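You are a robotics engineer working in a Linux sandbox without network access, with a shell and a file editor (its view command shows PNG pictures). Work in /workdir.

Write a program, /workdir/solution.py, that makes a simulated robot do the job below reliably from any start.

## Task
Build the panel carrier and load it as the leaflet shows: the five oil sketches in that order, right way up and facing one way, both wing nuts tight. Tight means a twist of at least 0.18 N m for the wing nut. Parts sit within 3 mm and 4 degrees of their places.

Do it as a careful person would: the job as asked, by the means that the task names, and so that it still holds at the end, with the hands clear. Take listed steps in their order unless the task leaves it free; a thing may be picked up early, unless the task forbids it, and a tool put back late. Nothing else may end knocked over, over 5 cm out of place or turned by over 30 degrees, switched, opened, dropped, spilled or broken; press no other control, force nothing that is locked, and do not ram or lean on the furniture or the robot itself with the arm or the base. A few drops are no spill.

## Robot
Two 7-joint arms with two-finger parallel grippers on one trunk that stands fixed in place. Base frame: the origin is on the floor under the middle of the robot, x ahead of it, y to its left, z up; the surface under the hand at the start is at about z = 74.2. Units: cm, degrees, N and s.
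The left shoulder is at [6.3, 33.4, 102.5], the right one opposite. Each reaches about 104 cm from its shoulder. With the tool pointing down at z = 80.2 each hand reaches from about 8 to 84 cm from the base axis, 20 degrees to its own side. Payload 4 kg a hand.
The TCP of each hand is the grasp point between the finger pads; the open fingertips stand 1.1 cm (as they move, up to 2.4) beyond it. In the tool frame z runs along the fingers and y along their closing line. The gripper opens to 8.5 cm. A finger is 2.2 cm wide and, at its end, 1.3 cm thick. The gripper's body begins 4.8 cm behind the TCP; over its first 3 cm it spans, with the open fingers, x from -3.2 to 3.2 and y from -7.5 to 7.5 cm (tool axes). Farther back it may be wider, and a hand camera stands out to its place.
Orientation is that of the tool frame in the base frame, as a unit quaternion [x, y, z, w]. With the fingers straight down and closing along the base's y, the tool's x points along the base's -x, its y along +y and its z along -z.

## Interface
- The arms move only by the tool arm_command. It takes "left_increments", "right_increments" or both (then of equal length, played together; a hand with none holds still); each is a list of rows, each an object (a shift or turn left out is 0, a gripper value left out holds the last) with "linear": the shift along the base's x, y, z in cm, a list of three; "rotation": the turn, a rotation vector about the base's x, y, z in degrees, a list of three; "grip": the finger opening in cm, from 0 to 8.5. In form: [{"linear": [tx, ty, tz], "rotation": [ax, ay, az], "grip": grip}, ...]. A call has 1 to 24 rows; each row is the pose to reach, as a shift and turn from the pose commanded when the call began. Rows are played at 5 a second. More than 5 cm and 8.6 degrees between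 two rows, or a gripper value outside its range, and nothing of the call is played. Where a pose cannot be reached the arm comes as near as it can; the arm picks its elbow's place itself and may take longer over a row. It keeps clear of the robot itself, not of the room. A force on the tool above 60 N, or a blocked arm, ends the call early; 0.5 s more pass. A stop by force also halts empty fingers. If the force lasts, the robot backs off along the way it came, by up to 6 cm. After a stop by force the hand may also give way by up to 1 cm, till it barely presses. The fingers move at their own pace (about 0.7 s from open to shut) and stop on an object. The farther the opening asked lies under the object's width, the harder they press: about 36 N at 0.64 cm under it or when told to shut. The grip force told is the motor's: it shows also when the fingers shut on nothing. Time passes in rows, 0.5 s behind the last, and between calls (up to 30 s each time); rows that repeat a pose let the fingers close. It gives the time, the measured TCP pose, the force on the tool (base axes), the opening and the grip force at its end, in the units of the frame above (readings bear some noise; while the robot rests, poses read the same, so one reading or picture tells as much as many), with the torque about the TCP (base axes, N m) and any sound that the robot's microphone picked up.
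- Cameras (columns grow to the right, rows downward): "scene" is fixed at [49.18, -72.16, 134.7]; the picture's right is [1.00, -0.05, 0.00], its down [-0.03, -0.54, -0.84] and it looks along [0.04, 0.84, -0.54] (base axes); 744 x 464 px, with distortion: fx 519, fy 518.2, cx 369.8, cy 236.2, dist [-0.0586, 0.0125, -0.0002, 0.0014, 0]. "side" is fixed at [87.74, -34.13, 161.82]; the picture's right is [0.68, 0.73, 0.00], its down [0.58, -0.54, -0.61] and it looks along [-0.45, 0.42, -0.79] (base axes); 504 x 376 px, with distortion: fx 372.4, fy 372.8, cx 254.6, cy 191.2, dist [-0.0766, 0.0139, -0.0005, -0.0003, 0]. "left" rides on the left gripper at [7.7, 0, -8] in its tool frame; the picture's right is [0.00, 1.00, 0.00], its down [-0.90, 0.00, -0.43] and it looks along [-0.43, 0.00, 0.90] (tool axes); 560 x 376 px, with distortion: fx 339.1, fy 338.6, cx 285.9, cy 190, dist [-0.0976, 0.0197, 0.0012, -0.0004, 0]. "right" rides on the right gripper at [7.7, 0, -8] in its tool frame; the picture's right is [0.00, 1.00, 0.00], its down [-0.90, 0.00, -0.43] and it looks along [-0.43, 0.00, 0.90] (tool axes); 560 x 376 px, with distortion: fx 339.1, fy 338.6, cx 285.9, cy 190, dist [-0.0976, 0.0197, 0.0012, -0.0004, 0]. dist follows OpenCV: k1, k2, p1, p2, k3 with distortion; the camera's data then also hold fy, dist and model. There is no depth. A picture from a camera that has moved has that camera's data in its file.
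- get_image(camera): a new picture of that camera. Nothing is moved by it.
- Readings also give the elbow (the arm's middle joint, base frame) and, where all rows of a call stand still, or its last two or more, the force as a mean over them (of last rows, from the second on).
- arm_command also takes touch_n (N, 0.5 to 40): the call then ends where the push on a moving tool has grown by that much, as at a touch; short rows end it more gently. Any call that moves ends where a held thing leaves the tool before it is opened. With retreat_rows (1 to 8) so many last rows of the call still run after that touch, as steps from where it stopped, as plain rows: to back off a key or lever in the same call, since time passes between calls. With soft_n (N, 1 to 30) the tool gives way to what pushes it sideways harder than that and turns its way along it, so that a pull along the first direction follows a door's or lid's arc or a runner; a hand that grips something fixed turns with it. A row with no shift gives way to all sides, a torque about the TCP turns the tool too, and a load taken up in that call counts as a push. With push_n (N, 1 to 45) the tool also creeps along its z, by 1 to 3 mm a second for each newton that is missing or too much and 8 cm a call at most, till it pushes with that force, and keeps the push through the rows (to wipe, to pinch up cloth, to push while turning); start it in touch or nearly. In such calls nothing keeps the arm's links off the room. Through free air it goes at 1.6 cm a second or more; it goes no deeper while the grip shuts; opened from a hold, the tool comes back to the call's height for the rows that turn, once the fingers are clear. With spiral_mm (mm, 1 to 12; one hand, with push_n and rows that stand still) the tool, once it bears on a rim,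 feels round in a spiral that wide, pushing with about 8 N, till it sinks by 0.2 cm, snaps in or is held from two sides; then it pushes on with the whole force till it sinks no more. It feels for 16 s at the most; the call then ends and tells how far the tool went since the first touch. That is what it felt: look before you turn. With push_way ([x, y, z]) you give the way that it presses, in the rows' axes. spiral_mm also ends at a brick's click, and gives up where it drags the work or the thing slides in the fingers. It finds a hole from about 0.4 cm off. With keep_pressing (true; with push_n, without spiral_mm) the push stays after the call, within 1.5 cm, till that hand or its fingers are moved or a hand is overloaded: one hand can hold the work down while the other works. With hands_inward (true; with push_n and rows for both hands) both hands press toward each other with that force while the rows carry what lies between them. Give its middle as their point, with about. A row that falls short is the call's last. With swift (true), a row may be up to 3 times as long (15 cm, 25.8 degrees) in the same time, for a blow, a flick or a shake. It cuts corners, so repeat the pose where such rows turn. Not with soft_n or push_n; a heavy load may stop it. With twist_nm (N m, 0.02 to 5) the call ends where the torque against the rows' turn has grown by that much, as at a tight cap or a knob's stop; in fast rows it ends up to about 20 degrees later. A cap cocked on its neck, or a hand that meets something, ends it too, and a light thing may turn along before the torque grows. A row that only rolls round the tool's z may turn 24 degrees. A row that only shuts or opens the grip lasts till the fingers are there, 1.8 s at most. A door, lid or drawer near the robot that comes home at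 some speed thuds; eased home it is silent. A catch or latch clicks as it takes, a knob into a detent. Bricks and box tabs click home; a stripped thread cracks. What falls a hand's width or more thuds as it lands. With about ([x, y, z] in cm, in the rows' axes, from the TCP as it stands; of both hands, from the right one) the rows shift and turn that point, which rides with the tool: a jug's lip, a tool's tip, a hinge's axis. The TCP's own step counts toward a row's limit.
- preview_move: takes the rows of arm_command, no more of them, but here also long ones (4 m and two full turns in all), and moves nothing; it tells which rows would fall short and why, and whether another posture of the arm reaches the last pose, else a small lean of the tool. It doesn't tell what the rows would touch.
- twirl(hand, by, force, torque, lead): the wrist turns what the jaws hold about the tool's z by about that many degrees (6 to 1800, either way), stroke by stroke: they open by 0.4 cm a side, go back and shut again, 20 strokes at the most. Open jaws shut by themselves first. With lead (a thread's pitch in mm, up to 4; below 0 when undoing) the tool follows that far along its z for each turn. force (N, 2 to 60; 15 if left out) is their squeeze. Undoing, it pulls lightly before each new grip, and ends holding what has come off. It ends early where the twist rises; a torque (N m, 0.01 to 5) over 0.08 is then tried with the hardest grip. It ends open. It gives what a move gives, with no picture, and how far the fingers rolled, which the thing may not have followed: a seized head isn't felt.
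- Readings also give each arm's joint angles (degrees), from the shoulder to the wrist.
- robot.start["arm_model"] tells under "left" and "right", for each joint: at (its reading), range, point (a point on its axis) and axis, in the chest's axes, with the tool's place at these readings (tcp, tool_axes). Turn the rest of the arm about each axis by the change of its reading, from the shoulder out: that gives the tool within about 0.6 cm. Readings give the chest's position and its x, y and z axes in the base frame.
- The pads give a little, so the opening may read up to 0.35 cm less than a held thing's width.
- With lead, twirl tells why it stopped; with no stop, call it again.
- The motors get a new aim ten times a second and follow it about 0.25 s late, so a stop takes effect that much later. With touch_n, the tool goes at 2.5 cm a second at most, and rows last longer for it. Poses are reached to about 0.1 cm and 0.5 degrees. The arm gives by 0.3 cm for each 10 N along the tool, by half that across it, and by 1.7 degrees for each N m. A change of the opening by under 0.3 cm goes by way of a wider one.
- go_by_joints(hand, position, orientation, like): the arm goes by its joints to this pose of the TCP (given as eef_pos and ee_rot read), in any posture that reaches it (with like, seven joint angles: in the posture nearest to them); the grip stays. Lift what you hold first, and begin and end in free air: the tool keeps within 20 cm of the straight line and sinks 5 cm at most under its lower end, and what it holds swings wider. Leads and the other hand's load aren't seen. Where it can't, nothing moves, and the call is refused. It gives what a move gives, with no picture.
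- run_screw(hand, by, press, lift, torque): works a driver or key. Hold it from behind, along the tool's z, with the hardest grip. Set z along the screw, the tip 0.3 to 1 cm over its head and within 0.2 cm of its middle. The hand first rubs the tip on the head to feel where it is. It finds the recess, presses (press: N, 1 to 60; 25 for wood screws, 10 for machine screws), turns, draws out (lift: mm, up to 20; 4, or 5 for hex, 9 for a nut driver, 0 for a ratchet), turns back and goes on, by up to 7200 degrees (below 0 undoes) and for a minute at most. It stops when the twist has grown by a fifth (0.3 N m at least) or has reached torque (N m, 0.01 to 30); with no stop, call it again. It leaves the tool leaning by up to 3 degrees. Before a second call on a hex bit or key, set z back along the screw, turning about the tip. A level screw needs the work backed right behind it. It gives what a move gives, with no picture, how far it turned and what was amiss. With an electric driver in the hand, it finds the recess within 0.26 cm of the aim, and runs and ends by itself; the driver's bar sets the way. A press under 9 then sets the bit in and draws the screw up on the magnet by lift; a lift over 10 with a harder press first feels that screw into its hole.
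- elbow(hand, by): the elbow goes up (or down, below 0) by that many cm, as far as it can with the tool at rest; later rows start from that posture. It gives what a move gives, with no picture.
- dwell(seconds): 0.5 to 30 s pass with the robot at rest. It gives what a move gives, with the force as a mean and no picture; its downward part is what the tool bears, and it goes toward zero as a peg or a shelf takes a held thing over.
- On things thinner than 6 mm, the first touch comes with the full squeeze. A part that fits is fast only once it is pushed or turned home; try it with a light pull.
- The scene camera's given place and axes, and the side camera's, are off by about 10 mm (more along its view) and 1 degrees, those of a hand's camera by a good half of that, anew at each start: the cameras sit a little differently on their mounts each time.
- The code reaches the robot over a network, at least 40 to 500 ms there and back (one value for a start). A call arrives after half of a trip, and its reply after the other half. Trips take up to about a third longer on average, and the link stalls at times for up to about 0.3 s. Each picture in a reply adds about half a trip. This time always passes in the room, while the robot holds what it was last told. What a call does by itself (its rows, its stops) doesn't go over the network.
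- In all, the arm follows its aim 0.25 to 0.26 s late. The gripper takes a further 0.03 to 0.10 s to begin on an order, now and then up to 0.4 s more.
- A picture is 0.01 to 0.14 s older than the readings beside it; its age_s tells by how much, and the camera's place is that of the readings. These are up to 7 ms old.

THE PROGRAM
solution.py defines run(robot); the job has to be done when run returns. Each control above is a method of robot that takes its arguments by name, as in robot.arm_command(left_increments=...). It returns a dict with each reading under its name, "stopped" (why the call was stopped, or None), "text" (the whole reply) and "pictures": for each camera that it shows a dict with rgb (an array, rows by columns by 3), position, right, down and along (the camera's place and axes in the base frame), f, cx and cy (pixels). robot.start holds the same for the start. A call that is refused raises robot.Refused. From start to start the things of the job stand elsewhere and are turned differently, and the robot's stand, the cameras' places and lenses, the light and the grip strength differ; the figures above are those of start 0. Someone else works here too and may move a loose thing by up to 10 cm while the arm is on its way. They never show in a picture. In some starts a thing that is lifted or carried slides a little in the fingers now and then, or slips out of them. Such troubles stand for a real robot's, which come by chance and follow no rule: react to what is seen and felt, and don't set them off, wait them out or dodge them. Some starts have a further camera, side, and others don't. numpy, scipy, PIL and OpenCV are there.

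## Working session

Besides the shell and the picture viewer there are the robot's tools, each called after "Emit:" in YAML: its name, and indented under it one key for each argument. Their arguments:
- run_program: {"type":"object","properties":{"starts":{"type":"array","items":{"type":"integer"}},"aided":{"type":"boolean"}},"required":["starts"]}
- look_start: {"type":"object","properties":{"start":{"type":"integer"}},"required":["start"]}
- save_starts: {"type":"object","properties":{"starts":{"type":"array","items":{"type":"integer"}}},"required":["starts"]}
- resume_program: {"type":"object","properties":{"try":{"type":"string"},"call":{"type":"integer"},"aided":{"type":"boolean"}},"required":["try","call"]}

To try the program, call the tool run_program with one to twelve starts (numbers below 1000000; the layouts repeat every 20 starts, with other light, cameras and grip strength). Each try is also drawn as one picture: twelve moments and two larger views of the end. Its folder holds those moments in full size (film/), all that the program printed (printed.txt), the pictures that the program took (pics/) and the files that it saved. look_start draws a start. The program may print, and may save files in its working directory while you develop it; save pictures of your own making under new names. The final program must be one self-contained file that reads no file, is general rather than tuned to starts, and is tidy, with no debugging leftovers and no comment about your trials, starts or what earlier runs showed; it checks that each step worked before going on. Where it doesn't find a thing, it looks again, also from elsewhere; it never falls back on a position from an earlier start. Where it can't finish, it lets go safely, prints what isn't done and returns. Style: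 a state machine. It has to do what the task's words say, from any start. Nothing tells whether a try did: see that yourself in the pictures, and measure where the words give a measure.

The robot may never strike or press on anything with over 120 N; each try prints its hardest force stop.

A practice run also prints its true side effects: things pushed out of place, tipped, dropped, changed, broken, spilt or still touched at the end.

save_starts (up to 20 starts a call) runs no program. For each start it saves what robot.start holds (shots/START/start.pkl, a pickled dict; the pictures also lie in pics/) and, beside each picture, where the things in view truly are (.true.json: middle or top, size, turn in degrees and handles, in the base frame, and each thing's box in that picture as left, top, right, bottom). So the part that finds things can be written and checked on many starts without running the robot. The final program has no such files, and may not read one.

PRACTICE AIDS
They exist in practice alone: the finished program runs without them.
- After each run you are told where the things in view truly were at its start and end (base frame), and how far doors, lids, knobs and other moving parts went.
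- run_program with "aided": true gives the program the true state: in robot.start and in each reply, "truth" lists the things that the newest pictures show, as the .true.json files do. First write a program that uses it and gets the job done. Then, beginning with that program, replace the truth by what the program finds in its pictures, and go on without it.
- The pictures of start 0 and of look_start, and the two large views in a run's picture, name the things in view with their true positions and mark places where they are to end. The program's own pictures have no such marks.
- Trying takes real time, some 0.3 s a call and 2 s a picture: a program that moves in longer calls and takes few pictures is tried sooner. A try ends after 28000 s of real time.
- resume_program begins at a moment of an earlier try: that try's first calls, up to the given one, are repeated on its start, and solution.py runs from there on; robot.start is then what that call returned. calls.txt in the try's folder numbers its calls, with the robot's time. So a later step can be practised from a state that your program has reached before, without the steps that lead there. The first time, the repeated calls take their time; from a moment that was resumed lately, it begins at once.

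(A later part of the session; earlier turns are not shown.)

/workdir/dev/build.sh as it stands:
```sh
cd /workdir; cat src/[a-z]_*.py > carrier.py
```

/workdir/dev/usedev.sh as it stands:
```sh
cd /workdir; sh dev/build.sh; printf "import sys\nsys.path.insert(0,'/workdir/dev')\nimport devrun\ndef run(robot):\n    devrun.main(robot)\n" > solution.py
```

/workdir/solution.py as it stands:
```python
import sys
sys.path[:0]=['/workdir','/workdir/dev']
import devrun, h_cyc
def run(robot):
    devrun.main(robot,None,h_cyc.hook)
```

```bash
cd /workdir; for s in 15 29; do echo == $s; grep -E "search|drag |transfer|SETBACK|INJ|RECOV|gripped" runs/057_start$s/log.txt | grep -v == | cut -c1-190 | head -48; done
```

```text
== 15
30 p14 transfer nut right [58.24 -22.70 74.19 | 0.0 0.0 61.6] [-8.62 0.00 13.16 | 0.0 0.0 40.0] [0.00 -0.00 3.53 | -180.0 0.0 0.0] 15.65
42 p16 gripped None 0.39 40.30 [0.06 0.06 -0.06 | -0.0 -0.1 -0.0]
44 p17 RECOVERED nut
51 p18 INJECTED nut [56.42 -21.19 92.32 | 10.1 4.1 68.6] [([67.6, -21.2, 75.3], -147.0, 0), ([56.0, -20.9, 75.3], -141.0, 0)]
51 p18 SETBACK carry the nut left the fingers
61 p22 search nut [56.07 -20.90 74.19 | 0.0 0.0 39.3] [ 56.07 -20.9   75.31]  
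61 p22 transfer nut right [56.07 -20.90 74.19 | 0.0 0.0 39.3] [-8.62 0.00 13.16 | 0.0 0.0 40.0] [0.00 -0.00 3.53 | -180.0 0.0 0.0] 20.84
71 p24 gripped None 0.38 40.40 [0.08 0.08 -0.02 | -0.1 0.2 -0.2]
73 p25 RECOVERED nut
80 p26 INJECTED nut [53.62 -18.42 92.49 | 23.9 3.5 53.2] [([67.6, -21.2, 75.3], -147.0, 0), ([66.1, -12.4, 75.0], -16.0, 90)]
80 p26 SETBACK carry the nut left the fingers
90 p30 search nut [65.83 -13.50 75.02 | -35.8 -121.1 -126.3] [ 66.13 -12.42  75.02] astray far
98 p34 search nut [65.82 -13.50 75.03 | -36.0 -121.1 -126.4] [ 66.12 -12.42  75.03] astray 
98 p34 transfer nut left [65.82 -13.50 75.03 | -36.0 -121.1 -126.4] [66.60 -12.40 74.31 | 7.7 -2.3 0.0] [0.51 1.68 1.81 | 74.6 -100.8 43.1] 14.31
110 p36 gripped None 3.67 43.50 [0.06 0.08 -0.03 | -0.1 -0.2 0.2]
130 p40 search nut [66.79 -12.35 74.19 | 0.0 0.0 2.0] [ 66.79 -12.35  75.31]  
130 p40 transfer nut right [66.79 -12.35 74.19 | 0.0 0.0 2.0] [-8.62 0.00 13.16 | 0.0 0.0 40.0] [0.00 -0.00 3.53 | -180.0 0.0 0.0] 1.18
140 p42 gripped None 0.41 40.30 [-0.03 -0.03 0.00 | -0.0 -0.1 0.0]
142 p43 RECOVERED nut
149 p44 INJECTED nut [63.02 -12.10 92.33 | 2.4 -1.7 25.3] [([67.6, -21.2, 75.3], -147.0, 0), ([62.9, -12.2, 75.3], -158.0, 0)]
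149 p44 SETBACK carry the nut left the fingers
159 p48 search nut [62.95 -12.13 74.19 | 0.0 0.0 21.6] [ 62.95 -12.13  75.31]  
159 p48 transfer nut right [62.95 -12.13 74.19 | 0.0 0.0 21.6] [-8.62 0.00 13.16 | 0.0 0.0 40.0] [0.00 -0.00 3.53 | -180.0 0.0 0.0] 0.51
169 p50 gripped None 0.40 40.50 [0.06 -0.08 -0.08 | -0.3 0.3 0.1]
171 p51 RECOVERED nut
178 p52 INJECTED nut [58.39 -12.09 92.33 | 9.1 12.4 44.3] [([67.6, -21.2, 75.3], -147.0, 0), ([49.6, -10.4, 76.8], -135.0, 90)]
178 p52 SETBACK carry the nut left the fingers
188 p56 search nut [50.49 -11.18 76.83 | 26.6 -102.5 -86.8] [ 49.67 -10.41  76.79] astray far
196 p60 search nut [50.47 -11.17 76.75 | 24.6 -101.0 -87.9] [ 49.67 -10.39  76.75] astray 
196 p60 drag nut right [50.73 -10.39 79.81 | -177.3 0.0 31.3] [59.13 -9.69 79.81 | -177.3 0.0 31.3] 14
210 p64 search nut [50.33 -11.24 76.73 | 26.3 -102.6 -90.3] [ 49.55 -10.44  76.71] astray 
210 p64 drag nut right [50.61 -10.44 79.77 | -177.3 0.0 31.3] [59.01 -9.74 79.77 | -177.3 0.0 31.3] 14
224 p68 search nut [49.93 -11.07 76.72 | 22.9 -103.1 -91.3] [ 49.19 -10.24  76.71] astray 
224 p68 drag nut right [49.89 -10.08 79.77 | 166.5 44.6 -29.4] [58.99 -12.18 79.77 | 166.5 44.6 -29.4] 15
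238 p72 search nut [49.88 -11.05 76.68 | 24.4 -103.7 -92.2] [ 49.14 -10.22  76.66] astray far
246 p76 search nut [49.90 -11.06 76.74 | 21.0 -104.6 -90.8] [ 49.17 -10.21  76.71] astray 
246 p76 drag nut right [49.88 -10.05 79.77 | 166.5 44.6 -29.4] [58.98 -12.15 79.77 | 166.5 44.6 -29.4] 15
== 29
30 p14 transfer nut right [60.44 -2.09 74.24 | 0.0 0.0 50.3] [-8.62 0.00 13.16 | -0.0 -0.0 -130.0] [0.00 -0.00 3.53 | -180.0 0.0 0.0] 0.67
42 p16 gripped None 0.42 38.80 [0.24 0.03 -0.02 | -0.0 0.5 -0.2]
44 p17 RECOVERED nut
51 p18 INJECTED nut [60.57 -0.72 92.72 | -1.5 -29.2 56.5] [([57.8, 5.0, 75.3], -108.0, 0), ([65.8, 3.0, 75.0], 147.0, 90)]
51 p18 SETBACK carry the nut left the fingers
61 p22 search nut [66.54 3.93 75.08 | -50.7 -109.2 119.3] [65.94  2.98 75.08] astray 
61 p22 transfer nut right [66.54 3.93 75.08 | -50.7 -109.2 119.3] [66.60 2.60 74.30 | -3.8 1.2 0.0] [-0.48 -1.56 2.25 | -83.3 112.5 34.5] 7.23
71 p24 gripped None 2.54 39.30 [0.78 0.05 -0.23 | -0.3 0.3 0.2]
73 p24 SETBACK pick the fingers did not get hold of the nut
84 p28 search nut [66.66 4.45 75.08 | -71.4 -81.5 99.1] [65.64  3.98 75.08] astray 
84 p28 transfer nut right [66.66 4.45 75.08 | -71.4 -81.5 99.1] [66.60 2.60 74.30 | -3.8 1.2 0.0] [-0.48 -1.56 2.25 | -83.3 112.5 34.5] 19.56
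95 p30 gripped None 3.59 42.20 [-0.07 -0.04 -0.05 | -0.0 -0.1 0.0]
113 p34 search nut [66.86 2.43 74.24 | 0.0 0.0 2.9] [66.86  2.43 75.36]  
113 p34 transfer nut left [66.86 2.43 74.24 | 0.0 0.0 2.9] [-8.62 0.00 13.16 | 0.0 0.0 150.0] [0.00 -0.00 3.53 | -180.0 0.0 0.0] 2.89
123 p36 gripped None 0.40 39.60 [-0.09 -0.04 0.01 | 0.2 0.2 -0.3]
125 p37 RECOVERED nut
132 p38 INJECTED nut [65.01 3.55 92.64 | 10.7 -20.8 10.9] [([57.8, 5.0, 75.3], -108.0, 0), ([72.9, 7.8, 75.3], 14.0, 0)]
132 p38 SETBACK carry the nut left the fingers
142 p42 search nut [72.97 7.86 74.24 | 0.0 0.0 13.6] [72.97  7.86 75.36]  
142 p42 transfer nut left [72.97 7.86 74.24 | 0.0 0.0 13.6] [69.40 2.60 74.24 | 0.0 0.0 0.0] [-0.53 0.00 3.68 | 0.0 165.0 0.0] 5.51
152 p44 gripped None 0.38 39.50 [-0.17 -0.10 0.03 | -0.0 -0.3 0.2]
169 p48 search nut [69.27 2.59 74.24 | 0.0 0.0 -0.0] [69.27  2.59 75.36]  
169 p48 transfer nut left [69.27 2.59 74.24 | 0.0 0.0 -0.0] [-8.62 0.00 13.16 | 0.0 0.0 150.0] [0.00 -0.00 3.53 | -180.0 0.0 0.0] 4.34
179 p50 gripped None 0.42 39.60 [0.19 -0.04 -0.01 | -0.4 0.1 0.2]
181 p51 RECOVERED nut
188 p52 INJECTED nut [66.36 3.14 92.48 | 1.8 2.7 7.1] [([57.8, 5.0, 75.3], -108.0, 0), ([66.2, 3.1, 75.3], 11.0, 0)]
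188 p52 SETBACK carry the nut left the fingers
198 p56 search nut [66.28 3.13 74.24 | 0.0 0.0 11.4] [66.28  3.13 75.36]  
198 p56 transfer nut left [66.28 3.13 74.24 | 0.0 0.0 11.4] [-8.62 0.00 13.16 | 0.0 0.0 150.0] [0.00 -0.00 3.53 | -180.0 0.0 0.0] 2.42
209 p58 gripped None 0.40 39.20 [0.02 -0.05 -0.11 | 0.4 0.1 0.2]
211 p59 RECOVERED nut
218 p60 INJECTED nut [63.01 3.23 92.39 | -5.4 8.0 17.8] [([57.8, 5.0, 75.3], -108.0, 0), ([56.0, -3.6, 75.3], 23.0, 0)]
218 p60 SETBACK carry the nut left the fingers
228 p64 search nut [56.12 -3.53 74.24 | 0.0 0.0 23.1] [56.12 -3.53 75.36]  
228 p64 transfer nut right [56.12 -3.53 74.24 | 0.0 0.0 23.1] [-8.62 0.00 13.16 | -0.0 -0.0 -130.0] [0.00 -0.00 3.53 | -180.0 0.0 0.0] 0.39
239 p66 gripped None 0.41 39.30 [0.02 -0.08 -0.00 | 0.2 0.4 -0.1]
241 p67 RECOVERED nut
248 p68 INJECTED nut [53.62 -3.18 92.55 | -9.4 20.8 38.0] [([57.8, 5.0, 75.3], -108.0, 0), ([50.5, -5.2, 76.8], -155.0, 90)]
248 p68 SETBACK carry the nut left the fingers
258 p72 search nut [50.11 -4.13 76.78 | 91.5 7.8 33.5] [50.61 -5.14 76.78] astray 
258 p72 transfer nut left [50.11 -4.13 76.78 | 91.5 7.8 33.5] [58.20 -11.40 74.53 | 19.1 -5.8 0.0] [0.48 1.58 0.96 | 57.8 -78.1 55.8] 27.71
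269 p74 gripped None 1.61 43.00 [0.19 -0.03 -0.58 | -0.0 0.1 0.1]
271 p74 SETBACK pick the fingers did not get hold of the nut
```

```bash
cd /workdir; cp -r src dev/src_v9; sh dev/usedev.sh; cat solution.py; cat dev/log.sh
```

```text
import sys
sys.path.insert(0,'/workdir/dev')
import devrun
def run(robot):
    devrun.main(robot)
# usage: log.sh rundir-glob [width]
cat /workdir/runs/$1/log.txt | sed -E 's/stopped in row ([0-9]+) \((left|right) hand\): the force on the tool changed[^[]*/T\1 /; s/stopped in row ([0-9]+) \((left|right) hand\): ([^;]*);[^[]*/S\1(\3) /; s/-0\.0+([ ]|\])/0\1/g; s/ 0\.0+([ ]|\])/ 0\1/g' | cut -c1-${2:-200}
```

Emit:
run_program:
  starts: [37,31,33,101]

```text
start 37: the program ran to its end; ended at 1419 s after 579 calls; force stops 0; side effects: none; picture: runs/058_start37/film.png
truly, at the start (base frame, cm): carrier base middle [53.4, -3.6, 81.3], turned -64.0 degrees; grooved end board middle [50.1, 18.3, 79.6], turned 102.0 degrees; grooved end board middle [51.0, 27.4, 79.6], turned -100.0 degrees; purple oil sketch middle [60.5, -33.2, 79.8], turned -73.0 degrees; blue oil sketch middle [71.2, -29.9, 79.8], turned -73.0 degrees; green oil sketch middle [55.1, -34.9, 79.8], turned -73.0 degrees; yellow oil sketch middle [76.5, -28.3, 79.8], turned -73.0 degrees; red oil sketch middle [65.8, -31.6, 79.8], turned -73.0 degrees; carrying handle middle [67.1, 25.6, 76.7], turned 108.0 degrees; wing nut middle [69.6, 10.1, 75.3], turned -41.0 degrees; wing nut middle [72.9, -8.2, 75.3], turned 103.0 degrees; slotted drying stand middle [65.8, -31.6, 75.4], turned -73.0 degrees; leaflet middle [88.6, 3.2, 87.5], turned -98.0 degrees
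truly, at the end (base frame, cm): carrier base middle [53.3, -3.6, 81.3], turned -64.0 degrees; grooved end board middle [49.7, 3.8, 80.9], turned 116.0 degrees; grooved end board middle [56.8, -11.0, 80.9], turned -65.0 degrees; purple oil sketch middle [49.7, -5.4, 81.0], turned 116.0 degrees; blue oil sketch middle [51.5, -4.5, 81.0], turned 116.0 degrees; green oil sketch middle [53.2, -3.6, 81.0], turned 115.0 degrees; yellow oil sketch middle [55.0, -2.8, 81.0], turned 116.0 degrees; red oil sketch middle [56.8, -1.9, 81.0], turned 115.0 degrees; carrying handle middle [53.3, -3.6, 88.9], turned 116.0 degrees; wing nut middle [49.6, 4.2, 88.7], turned 33.0 degrees; wing nut middle [57.0, -11.3, 88.7], turned 87.0 degrees
pick: the nut is not where it was
The carrier is built and loaded, and both nuts are tight.

start 31: the program ran to its end; ended at 1281 s after 533 calls; force stops 0; side effects: none; picture: runs/058_start31/film.png
truly, at the start (base frame, cm): carrier base middle [51.4, -9.1, 81.3], turned -66.0 degrees; grooved end board middle [54.8, 16.9, 79.6], turned 80.0 degrees; grooved end board middle [47.1, 23.3, 79.6], turned -92.0 degrees; purple oil sketch middle [50.6, -30.6, 79.8], turned -90.0 degrees; blue oil sketch middle [61.8, -30.5, 79.8], turned -90.0 degrees; green oil sketch middle [45.0, -30.6, 79.8], turned -90.0 degrees; yellow oil sketch middle [67.4, -30.5, 79.8], turned -90.0 degrees; red oil sketch middle [56.2, -30.6, 79.8], turned -90.0 degrees; carrying handle middle [50.0, 30.6, 76.7], turned 11.0 degrees; wing nut middle [71.2, 3.3, 75.3], turned -7.0 degrees; wing nut middle [65.4, -5.6, 75.3], turned -63.0 degrees; slotted drying stand middle [56.2, -30.6, 75.4], turned -90.0 degrees
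truly, at the end (base frame, cm): carrier base middle [51.6, -9.0, 81.3], turned -66.0 degrees; grooved end board middle [48.3, -1.5, 80.9], turned 114.0 degrees; grooved end board middle [55.0, -16.4, 80.9], turned -66.0 degrees; purple oil sketch middle [55.3, -7.4, 81.0], turned -66.0 degrees; blue oil sketch middle [53.4, -8.1, 81.0], turned -66.0 degrees; green oil sketch middle [51.7, -9.0, 81.0], turned -66.0 degrees; yellow oil sketch middle [49.8, -9.8, 81.0], turned -66.0 degrees; red oil sketch middle [48.0, -10.6, 81.0], turned -66.0 degrees; carrying handle middle [51.6, -9.0, 88.9], turned -66.0 degrees; wing nut middle [55.1, -16.8, 88.7], turned -102.0 degrees; wing nut middle [48.1, -1.1, 88.7], turned 95.0 degrees
The carrier is built and loaded, and both nuts are tight.

start 33: the program ran to its end; ended at 1177 s after 554 calls; force stops 0; side effects: none; picture: runs/058_start33/film.png
truly, at the start (base frame, cm): carrier base middle [36.2, 5.3, 81.3], turned -167.0 degrees; grooved end board middle [39.7, 18.9, 79.6], turned 92.0 degrees; grooved end board middle [33.9, 42.9, 79.6], turned -67.0 degrees; purple oil sketch middle [38.6, -17.2, 79.8], turned -110.0 degrees; blue oil sketch middle [49.1, -21.1, 79.8], turned -110.0 degrees; green oil sketch middle [33.4, -15.3, 79.8], turned -110.0 degrees; yellow oil sketch middle [54.4, -23.1, 79.8], turned -110.0 degrees; red oil sketch middle [43.9, -19.2, 79.8], turned -110.0 degrees; carrying handle middle [47.4, 37.9, 76.7], turned 98.0 degrees; wing nut middle [51.8, 0.9, 75.3], turned 26.0 degrees; wing nut middle [58.2, 0.6, 75.3], turned 143.0 degrees; slotted drying stand middle [43.9, -19.2, 75.4], turned -110.0 degrees; leaflet middle [74.7, 8.0, 87.5], turned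 -85.0 degrees
truly, at the end (base frame, cm): carrier base middle [36.3, 5.3, 81.3], turned -168.0 degrees; grooved end board middle [44.3, 7.0, 80.9], turned 12.0 degrees; grooved end board middle [28.3, 3.6, 80.9], turned -168.0 degrees; purple oil sketch middle [37.2, 1.4, 81.0], turned -168.0 degrees; blue oil sketch middle [36.7, 3.3, 81.0], turned -168.0 degrees; green oil sketch middle [36.3, 5.3, 81.0], turned -168.0 degrees; yellow oil sketch middle [35.9, 7.3, 81.0], turned -168.0 degrees; red oil sketch middle [35.5, 9.2, 81.0], turned -168.0 degrees; carrying handle middle [36.3, 5.3, 88.9], turned -168.0 degrees; wing nut middle [27.8, 3.6, 88.7], turned 5.0 degrees; wing nut middle [44.7, 7.1, 88.7], turned -155.0 degrees
lift: the board left the fingers
The carrier is built and loaded, and both nuts are tight.

start 101: the program ran to its end; ended at 1094 s after 509 calls; force stops 0; side effects: none; picture: runs/058_start101/film.png
truly, at the start (base frame, cm): carrier base middle [45.4, -1.4, 81.3], turned -64.0 degrees; grooved end board middle [36.0, 27.0, 79.6], turned 64.0 degrees; grooved end board middle [36.7, 36.2, 79.6], turned -109.0 degrees; purple oil sketch middle [44.6, -23.6, 79.8], turned -99.0 degrees; blue oil sketch middle [55.7, -25.4, 79.8], turned -99.0 degrees; green oil sketch middle [39.1, -22.8, 79.8], turned -99.0 degrees; yellow oil sketch middle [61.2, -26.2, 79.8], turned -99.0 degrees; red oil sketch middle [50.2, -24.5, 79.8], turned -99.0 degrees; carrying handle middle [52.5, 31.5, 76.7], turned -90.0 degrees; wing nut middle [62.2, 14.0, 75.3], turned -51.0 degrees; wing nut middle [61.5, -13.1, 75.3], turned -37.0 degrees; slotted drying stand middle [50.2, -24.5, 75.4], turned -99.0 degrees
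truly, at the end (base frame, cm): carrier base middle [45.4, -1.2, 81.3], turned -65.0 degrees; grooved end board middle [42.0, 6.3, 80.9], turned 114.0 degrees; grooved end board middle [48.8, -8.6, 80.9], turned -65.0 degrees; purple oil sketch middle [49.1, 0.6, 81.0], turned -65.0 degrees; blue oil sketch middle [47.3, -0.3, 81.0], turned -65.0 degrees; green oil sketch middle [45.4, -1.1, 81.0], turned -65.0 degrees; yellow oil sketch middle [43.6, -1.9, 81.0], turned -65.0 degrees; red oil sketch middle [41.8, -2.7, 81.0], turned -65.0 degrees; carrying handle middle [45.4, -1.2, 88.9], turned -65.0 degrees; wing nut middle [49.0, -9.0, 88.7], turned 22.0 degrees; wing nut middle [41.8, 6.6, 88.7], turned 111.0 degrees
The carrier is built and loaded, and both nuts are tight.
```

```bash
cd /workdir; for s in 37 31 33 101; do echo == $s; sh dev/log.sh 058_start$s 170 | grep -E "search|drag |hoist|SETBACK|LOST|spiral|wiggle|FELL|== end|rescue" | grep -v "== search" | head -20; sh dev/log.sh 058_start$s 170 | grep -E " step " | awk '{print $(NF-1)}' | tr '\n' ' '; echo; done; ls runs/058_start37 | grep -v pkl
```

```text
== 37
39 p18 search yellow [76.64 -28.18 74.86 | 0 0.0 -72.8] [ 76.64 -28.18  79.86]  
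416 p82 == rescue t=1002 real=1371
425 p84 SETBACK pick the nut is not where it was
435 p88 search nut [72.97 -8.17 74.26 | 0 0.0 103.1] [72.97 -8.17 75.38]  
435 p88 == rescue t=1048 real=1422
463 p94 search nut [71.72 -8.46 74.26 | 0 0.0 145.1] [71.72 -8.46 75.38]  
486 p99 spiral None [0.14 -0.12 0.28 | 0.3 -0.2 -0.8] [ 0.74 -1.53  4.77]
579 p102 == end t=1419 real=1822
0.13] 0.13] 0.17] 0.21] 0.22] 0.27] 0.27] 0.16] 0.16] ] ] ] 0.38] 0.37] 
== 31
392 p78 == rescue t=920 real=1279
424 p84 search nut [68.69 -1.18 74.16 | 0 0.0 94.7] [68.69 -1.18 75.28]  
533 p92 == end t=1281 real=1628
0.01] 0.01] 0.19] 0.26] 0.35] 0.33] 0.09] 0.14] ] 0.12] 0.18] 0.19] 0.23] 0.28] 0.26] 0.28] ] 
== 33
40 p17 LOST [39.67 19.10 81.48 | -0.3 0.3 -178.7] 0 S16(the held thing left the tool) 
40 p17 SETBACK lift the board left the fingers
50 p21 search board [39.83 18.92 74.16 | 0 0 -178.7] [39.83 18.92 79.59]  
410 p84 == rescue t=868 real=1281
441 p90 search nut [53.59 1.76 74.16 | 0 0.0 145.1] [53.59  1.76 75.28]  
554 p98 == end t=1177 real=1607
] 0.03] 0.16] 0.26] 0.31] 0.32] 0.09] 0.16] 0.22] 0.27] 0.23] 0.31] 0.29] 
== 101
509 p86 == end t=1094 real=1489
0.02] 0.12] 0.18] 0.17] 0.24] 0.32] 0.31] 0.01] 0.16] 0.13] ] 0.22] 0.31] 0.35] 
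calls.txt
film
film.png
log.txt
pics
printed.txt
solution.py
```

View /workdir/runs/058_start33/film.png

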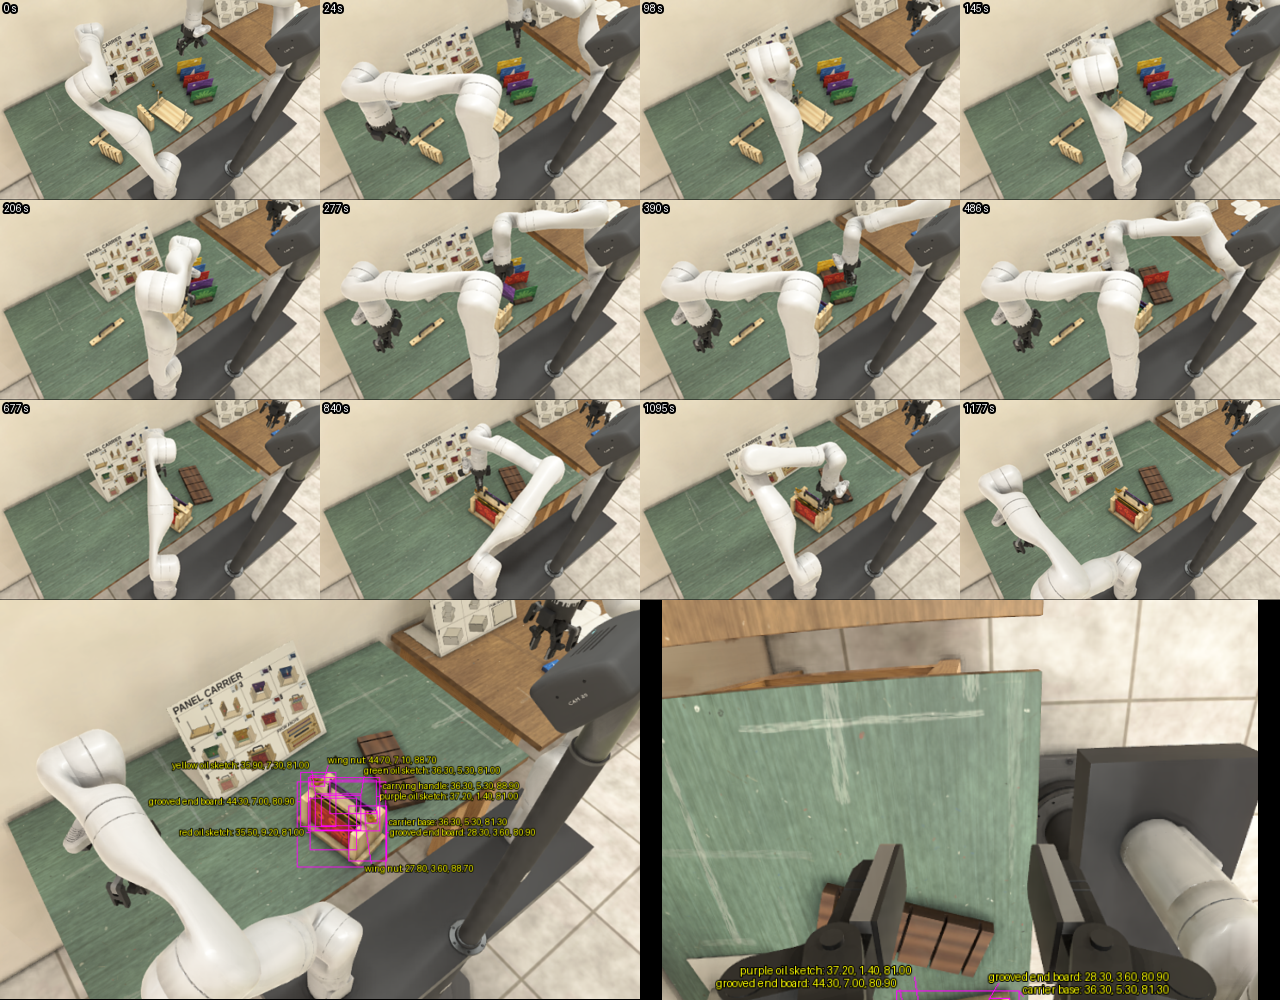

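Emit:
run_program:
  starts: [5,22,102,103]

```text
start 5: the program ran to its end; ended at 1105 s after 544 calls; force stops 0; side effects: none; picture: runs/059_start5/film.png
truly, at the start (base frame, cm): carrier base middle [37.1, 2.2, 81.3], turned -61.0 degrees; grooved end board middle [31.2, 25.3, 79.6], turned 89.0 degrees; grooved end board middle [46.2, 23.9, 79.6], turned -97.0 degrees; purple oil sketch middle [47.6, -22.6, 79.8], turned -91.0 degrees; blue oil sketch middle [58.8, -22.8, 79.8], turned -91.0 degrees; green oil sketch middle [42.0, -22.5, 79.8], turned -91.0 degrees; yellow oil sketch middle [64.4, -23.0, 79.8], turned -91.0 degrees; red oil sketch middle [53.2, -22.7, 79.8], turned -91.0 degrees; carrying handle middle [61.1, 22.7, 76.7], turned -89.0 degrees; wing nut middle [56.1, 4.5, 75.3], turned 153.0 degrees; wing nut middle [56.2, -0.4, 75.3], turned 154.0 degrees; leaflet middle [75.6, 14.0, 87.5], turned -90.0 degrees; slotted drying stand middle [53.2, -22.7, 75.4], turned -91.0 degrees
truly, at the end (base frame, cm): carrier base middle [37.2, 2.2, 81.3], turned -62.0 degrees; grooved end board middle [33.4, 9.5, 80.9], turned 118.0 degrees; grooved end board middle [41.2, -5.0, 80.9], turned -62.0 degrees; purple oil sketch middle [40.8, 4.2, 81.0], turned -62.0 degrees; blue oil sketch middle [39.1, 3.2, 81.0], turned -62.0 degrees; green oil sketch middle [37.3, 2.2, 81.0], turned -62.0 degrees; yellow oil sketch middle [35.5, 1.4, 81.0], turned -62.0 degrees; red oil sketch middle [33.8, 0.3, 81.0], turned -62.0 degrees; carrying handle middle [37.2, 2.3, 88.9], turned -62.0 degrees; wing nut middle [33.2, 9.8, 88.7], turned -171.0 degrees; wing nut middle [41.3, -5.3, 88.7], turned -77.0 degrees
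lift: the nut left the fingers
The carrier is built and loaded, and both nuts are tight.

start 22: the program ran to its end; ended at 1066 s after 519 calls; force stops 0; side effects: none; picture: runs/059_start22/film.png
truly, at the start (base frame, cm): carrier base middle [39.4, -10.4, 81.3], turned -3.0 degrees; grooved end board middle [30.7, 4.6, 79.6], turned 117.0 degrees; grooved end board middle [31.0, 15.9, 79.6], turned -86.0 degrees; purple oil sketch middle [37.7, -32.6, 79.8], turned -74.0 degrees; blue oil sketch middle [48.5, -29.4, 79.8], turned -74.0 degrees; green oil sketch middle [32.4, -34.1, 79.8], turned -74.0 degrees; yellow oil sketch middle [53.9, -27.8, 79.8], turned -74.0 degrees; red oil sketch middle [43.1, -31.0, 79.8], turned -74.0 degrees; carrying handle middle [48.4, 27.2, 76.7], turned 52.0 degrees; wing nut middle [54.4, 12.1, 75.3], turned -4.0 degrees; wing nut middle [58.6, 2.1, 75.3], turned -65.0 degrees; slotted drying stand middle [43.1, -31.0, 75.4], turned -74.0 degrees; leaflet middle [73.6, 6.0, 87.5], turned -88.0 degrees
truly, at the end (base frame, cm): carrier base middle [39.5, -10.3, 81.3], turned -2.0 degrees; grooved end board middle [31.3, -10.0, 80.9], turned 178.0 degrees; grooved end board middle [47.7, -10.5, 80.9], turned -2.0 degrees; purple oil sketch middle [39.7, -6.2, 81.0], turned -2.0 degrees; blue oil sketch middle [39.6, -8.2, 81.0], turned -2.0 degrees; green oil sketch middle [39.5, -10.2, 81.0], turned -2.0 degrees; yellow oil sketch middle [39.4, -12.2, 81.0], turned -2.0 degrees; red oil sketch middle [39.4, -14.2, 81.0], turned -2.0 degrees; carrying handle middle [39.4, -10.3, 88.9], turned -2.0 degrees; wing nut middle [30.9, -10.0, 88.7], turned -10.0 degrees; wing nut middle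 [48.1, -10.6, 88.7], turned -90.0 degrees; slotted drying stand middle [42.9, -31.1, 75.4], turned -74.0 degrees
The carrier is built and loaded, and both nuts are tight.

start 102: the program ran to its end; ended at 1521 s after 621 calls; force stops 0; side effects: none; picture: runs/059_start102/film.png
truly, at the start (base frame, cm): carrier base middle [39.4, -10.4, 81.3], turned -3.0 degrees; grooved end board middle [30.7, 4.6, 79.6], turned 117.0 degrees; grooved end board middle [31.0, 15.9, 79.6], turned -86.0 degrees; purple oil sketch middle [37.7, -32.6, 79.8], turned -74.0 degrees; blue oil sketch middle [48.5, -29.4, 79.8], turned -74.0 degrees; green oil sketch middle [32.4, -34.1, 79.8], turned -74.0 degrees; yellow oil sketch middle [53.9, -27.8, 79.8], turned -74.0 degrees; red oil sketch middle [43.1, -31.0, 79.8], turned -74.0 degrees; carrying handle middle [48.4, 27.2, 76.7], turned 52.0 degrees; wing nut middle [54.4, 12.1, 75.3], turned -4.0 degrees; wing nut middle [58.6, 2.1, 75.3], turned -65.0 degrees; slotted drying stand middle [43.1, -31.0, 75.4], turned -74.0 degrees; leaflet middle [73.6, 6.0, 87.5], turned -88.0 degrees
truly, at the end (base frame, cm): carrier base middle [39.4, -10.3, 81.3], turned -2.0 degrees; grooved end board middle [31.3, -9.9, 80.9], turned 178.0 degrees; grooved end board middle [47.6, -10.5, 81.0], turned -2.0 degrees; purple oil sketch middle [39.7, -6.2, 81.0], turned -2.0 degrees; blue oil sketch middle [39.5, -8.2, 81.0], turned -2.0 degrees; green oil sketch middle [39.4, -10.3, 81.0], turned -2.0 degrees; yellow oil sketch middle [39.4, -12.2, 81.0], turned -2.0 degrees; red oil sketch middle [39.4, -14.3, 81.0], turned -2.0 degrees; carrying handle middle [39.4, -10.3, 88.9], turned -2.0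 degrees; wing nut middle [30.9, -9.9, 88.7], turned -3.0 degrees; wing nut middle [48.0, -10.6, 89.1], turned 120.0 degrees; slotted drying stand middle [43.1, -31.0, 75.4], turned -74.0 degrees
lift: the purple left the fingers
lift: the purple left the fingers
straddle: the carrier is not where it was
straddle: the carrier is not where it was
straddle: the carrier is not where it was
straddle: the carrier is not where it was
straddle: the carrier is not where it was
straddle: the carrier is not where it was
straddle: the carrier is not where it was
straddle: the carrier is not where it was
straddle: the carrier is not where it was
straddle: the carrier is not where it was
straddle: the carrier is not where it was
Not done: nut not tight

start 103: the program ran to its end; ended at 1116 s after 548 calls; force stops 0; side effects: none; picture: runs/059_start103/film.png
truly, at the start (base frame, cm): carrier base middle [41.2, -0.4, 81.3], turned 135.0 degrees; grooved end board middle [49.5, 19.0, 79.6], turned 82.0 degrees; grooved end board middle [35.7, 23.3, 79.6], turned -102.0 degrees; purple oil sketch middle [41.4, -38.2, 79.8], turned -60.0 degrees; blue oil sketch middle [51.1, -32.6, 79.8], turned -60.0 degrees; green oil sketch middle [36.5, -41.0, 79.8], turned -60.0 degrees; yellow oil sketch middle [55.9, -29.8, 79.8], turned -60.0 degrees; red oil sketch middle [46.2, -35.4, 79.8], turned -60.0 degrees; carrying handle middle [49.0, 33.9, 76.7], turned -5.0 degrees; wing nut middle [59.2, -6.9, 75.3], turned 158.0 degrees; wing nut middle [51.1, -14.9, 75.3], turned 176.0 degrees; slotted drying stand middle [46.2, -35.4, 75.4], turned -60.0 degrees; leaflet middle [80.3, 3.0, 87.5], turned -79.0 degrees
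truly, at the end (base frame, cm): carrier base middle [41.4, -0.4, 81.3], turned 135.0 degrees; grooved end board middle [35.7, 5.4, 80.9], turned 135.0 degrees; grooved end board middle [47.3, -6.2, 80.9], turned -45.0 degrees; purple oil sketch middle [44.3, 2.4, 81.0], turned -45.0 degrees; blue oil sketch middle [42.9, 0.9, 81.0], turned -45.0 degrees; green oil sketch middle [41.5, -0.5, 81.0], turned -45.0 degrees; yellow oil sketch middle [40.1, -1.9, 81.0], turned -45.0 degrees; red oil sketch middle [38.7, -3.3, 81.0], turned -45.0 degrees; carrying handle middle [41.5, -0.4, 88.9], turned -45.0 degrees; wing nut middle [35.3, 5.6, 88.7], turned -63.0 degrees; wing nut middle [47.5, -6.5, 88.7], turned -82.0 degrees; slotted drying stand middle [46.2, -35.4, 75.4], turned -60.0 degrees
The carrier is built and loaded, and both nuts are tight.
```

```bash
cd /workdir; sh dev/log.sh 059_start102 170 | grep -E "carrier|SETBACK|== (straddle|start_nut|search|give|release)" | tail -62 | head -48; for r in 058_start37 058_start31 058_start33 058_start101 059_start5 059_start22 059_start103; do sh dev/log.sh $r 170 | grep -E " carrier " | awk '{print $(NF-1)}' | tr '\n' ' '; echo; done; cat dev/lv.py
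```

```text
307 p82 carrier [0.01 0.07 -0.08 | 0 0 -0.2] 0.82 0.82
309 p83 carrier [0 -0.01 0.01 | 0 0 0.1] 0.77 0.79
322 p84 == release t=711 real=910
325 p85 carrier [-0.03 -0.06 -0.01 | 0 0 0.3] 0.63 0.58
340 p89 carrier [0.03 0.01 0 | 0 0 -0.3] 0.59 0.64
342 p90 carrier [0.00 0 0.01 | 0 0 -0.1] 0.53 0.56
342 p90 == start_nut t=749 real=952
347 p90 == straddle t=761 real=972
351 p91 carrier [0.01 -0.02 0 | 0 0.0 0.2] 0.52 0.51
373 p91 == straddle t=808 real=1021
377 p92 carrier [-0.07 0.03 0 | 0 0 -0.5] 0.41 0.36
399 p92 == straddle t=857 real=1072
403 p93 carrier [0.05 0.01 0 | 0 0.0 0.1] 0.56 0.56
451 p97 carrier [-0.01 0 0.01 | 0 0 0.1] 0.64 0.73
453 p98 carrier [0.02 0 0.05 | 0 0 0.1] 0.56 0.64
453 p98 == start_nut t=962 real=1181
459 p98 == straddle t=975 real=1204
463 p99 carrier [0.03 -0.01 -0.03 | 0 0.0 -0.2] 0.35 0.35
485 p99 == straddle t=1026 real=1249
489 p100 carrier [0.03 0.03 -0.01 | 0 0 -0.1] 0.31 0.32
489 p100 SETBACK straddle the carrier is not where it was
490 p100 == search t=1036 real=1257
498 p104 == straddle t=1048 real=1286
502 p105 carrier [0.01 0.02 -0.07 | 0 0 -0.4] 0.29 0.35
502 p105 SETBACK straddle the carrier is not where it was
503 p105 == search t=1077 real=1303
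511 p109 == straddle t=1089 real=1335
515 p110 carrier [0.01 0.03 -0.07 | 0 0 -0.3] 0.29 0.34
515 p110 SETBACK straddle the carrier is not where it was
516 p110 == search t=1119 real=1352
524 p114 == straddle t=1131 real=1382
528 p115 carrier [0.01 0.02 -0.09 | 0 0 -0.4] 0.28 0.32
528 p115 SETBACK straddle the carrier is not where it was
529 p115 == search t=1162 real=1397
537 p119 == straddle t=1174 real=1427
541 p120 carrier [0.02 0 -0.07 | 0 0 -0.4] 0.30 0.34
541 p120 SETBACK straddle the carrier is not where it was
542 p120 == search t=1204 real=1446
550 p124 == straddle t=1216 real=1487
554 p125 carrier [0.01 -0.01 -0.09 | 0 0 -0.4] 0.27 0.29
554 p125 SETBACK straddle the carrier is not where it was
555 p125 == search t=1255 real=1513
563 p129 == straddle t=1268 real=1558
567 p130 carrier [0.01 0 -0.06 | 0 0 -0.4] 0.29 0.36
567 p130 SETBACK straddle the carrier is not where it was
568 p130 == search t=1308 real=1584
576 p134 == straddle t=1320 real=1639
580 p135 carrier [0.03 0.01 -0.06 | 0 -0.1 -0.3] 0.31 0.36
0.76 0.77 0.82 0.88 0.89 0.89 0.87 0.83 0.69 0.75 0.76 0.72 0.74 0.73 0.74 0.71 0.66 0.63 0.73 0.70 0.66 0.82 0.82 0.65 0.70 0.66 0.54 0.59 0.54 0.72 0.66 0.39 0.37 0.32 
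0.84 0.86 0.73 0.86 0.89 0.89 0.94 0.90 0.81 0.92 0.91 0.87 0.93 0.88 0.81 0.88 0.80 0.68 0.81 0.76 0.74 0.75 0.77 0.71 0.74 0.72 0.69 0.54 0.54 0.71 0.67 0.56 0.47 0.54 
0.78 0.80 0.76 0.86 0.88 0.82 0.85 0.86 0.83 0.88 0.88 0.81 0.85 0.82 0.71 0.76 0.73 0.67 0.74 0.72 0.66 0.74 0.71 0.76 0.75 0.69 0.55 0.54 0.53 0.69 0.62 0.53 0.41 0.50 
0.84 0.83 0.76 0.83 0.80 0.81 0.92 0.90 0.84 0.87 0.87 0.84 0.87 0.83 0.78 0.84 0.80 0.80 0.81 0.79 0.78 0.68 0.72 0.70 0.67 0.65 0.56 0.49 0.57 0.61 0.48 0.46 0.39 0.41 
0.82 0.86 0.75 0.89 0.85 0.82 0.91 0.90 0.82 0.90 0.85 0.80 0.91 0.84 0.67 0.85 0.75 0.69 0.75 0.72 0.69 0.75 0.76 0.66 0.64 0.58 0.65 0.67 0.66 0.74 0.66 0.59 0.47 0.41 
0.76 0.78 0.70 0.80 0.84 0.79 0.87 0.86 0.79 0.73 0.77 0.76 0.73 0.76 0.70 0.75 0.73 0.69 0.72 0.70 0.82 0.71 0.72 0.69 0.52 0.52 0.53 0.50 0.47 0.64 0.56 0.54 0.41 0.51 
0.73 0.79 0.82 0.84 0.87 0.88 0.87 0.88 0.91 0.73 0.80 0.78 0.66 0.68 0.80 0.73 0.78 0.72 0.81 0.79 0.70 0.77 0.76 0.75 0.72 0.71 0.64 0.48 0.62 0.80 0.67 0.55 0.42 0.49 
import sys, json, glob
sys.path[:0]=['/workdir','/workdir/dev']
from carrier import *
import devrun
from devrun import fmt, load
def rundir(n): return glob.glob(f'/workdir/runs/{n:03d}_*')[0]
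def state(n,call):
    return load(sorted(glob.glob(f'{rundir(n)}/s{call:04d}_*.pkl'))[-1])[0]
def pics(n): return sorted(glob.glob(rundir(n)+'/pics/*.png'),key=lambda f:int(f.split('/')[-1].split('_')[0]))
def view(f,job,opening):
    d=json.load(open(f[:-4]+'.json')); d['rgb']=cv2.imread(f)[...,::-1]
    return View(d,[h for h in job.hands if h.name in f.split('/')[-1]][0].eye,opening)
def draw(v,parts,place,others=(),sc=2,im=None,col=(0,0,255)):
    if im is None: im=cv2.resize(v.rgb[...,::-1],None,fx=sc,fy=sc,interpolation=cv2.INTER_CUBIC)
    p=edge_samples(parts,place,v,others)[:,:3]
    for q in (v.project(apply(place,p))+.5)*sc-.5: cv2.circle(im,(int(round(q[0])),int(round(q[1]))),1,col,-1)
    return im
def rd(tag): return glob.glob(f'/workdir/runs/{tag}')[0]
def hp(tag):
    """hand pictures of a run; index = p number in log"""
    P=sorted(glob.glob(rd(tag)+'/pics/*.png'),key=lambda f:int(f.split('/')[-1].split('_')[0]))
    n0=sum(1 for f in P[:4] if ('scene' in f or 'side' in f))+2
    return [None]+P[n0:]
def st(tag,call):
    F=sorted(glob.glob(rd(tag)+'/s[0-9]*.pkl')); F=[f for f in F if int(f.split('/')[-1][1:5])<=call]
    return load(max(F,key=lambda f:(int(f.split('/')[-1][1:5]),os.path.getmtime(f))))[0]
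import os
def mont(ims,cols,out='a',sc=1):
    ims=[cv2.resize(i,None,fx=sc,fy=sc,interpolation=cv2.INTER_AREA) for i in ims]
    H=max(i.shape[0] for i in ims);W=max(i.shape[1] for i in ims); rows=(len(ims)+cols-1)//cols
    M=np.zeros((H*rows,W*cols,3),np.uint8)
    for k,i in enumerate(ims): M[k//cols*H:k//cols*H+i.shape[0],k%cols*W:k%cols*W+i.shape[1]]=i
    cv2.imwrite(f'/workdir/view/{out}.png',M)
```

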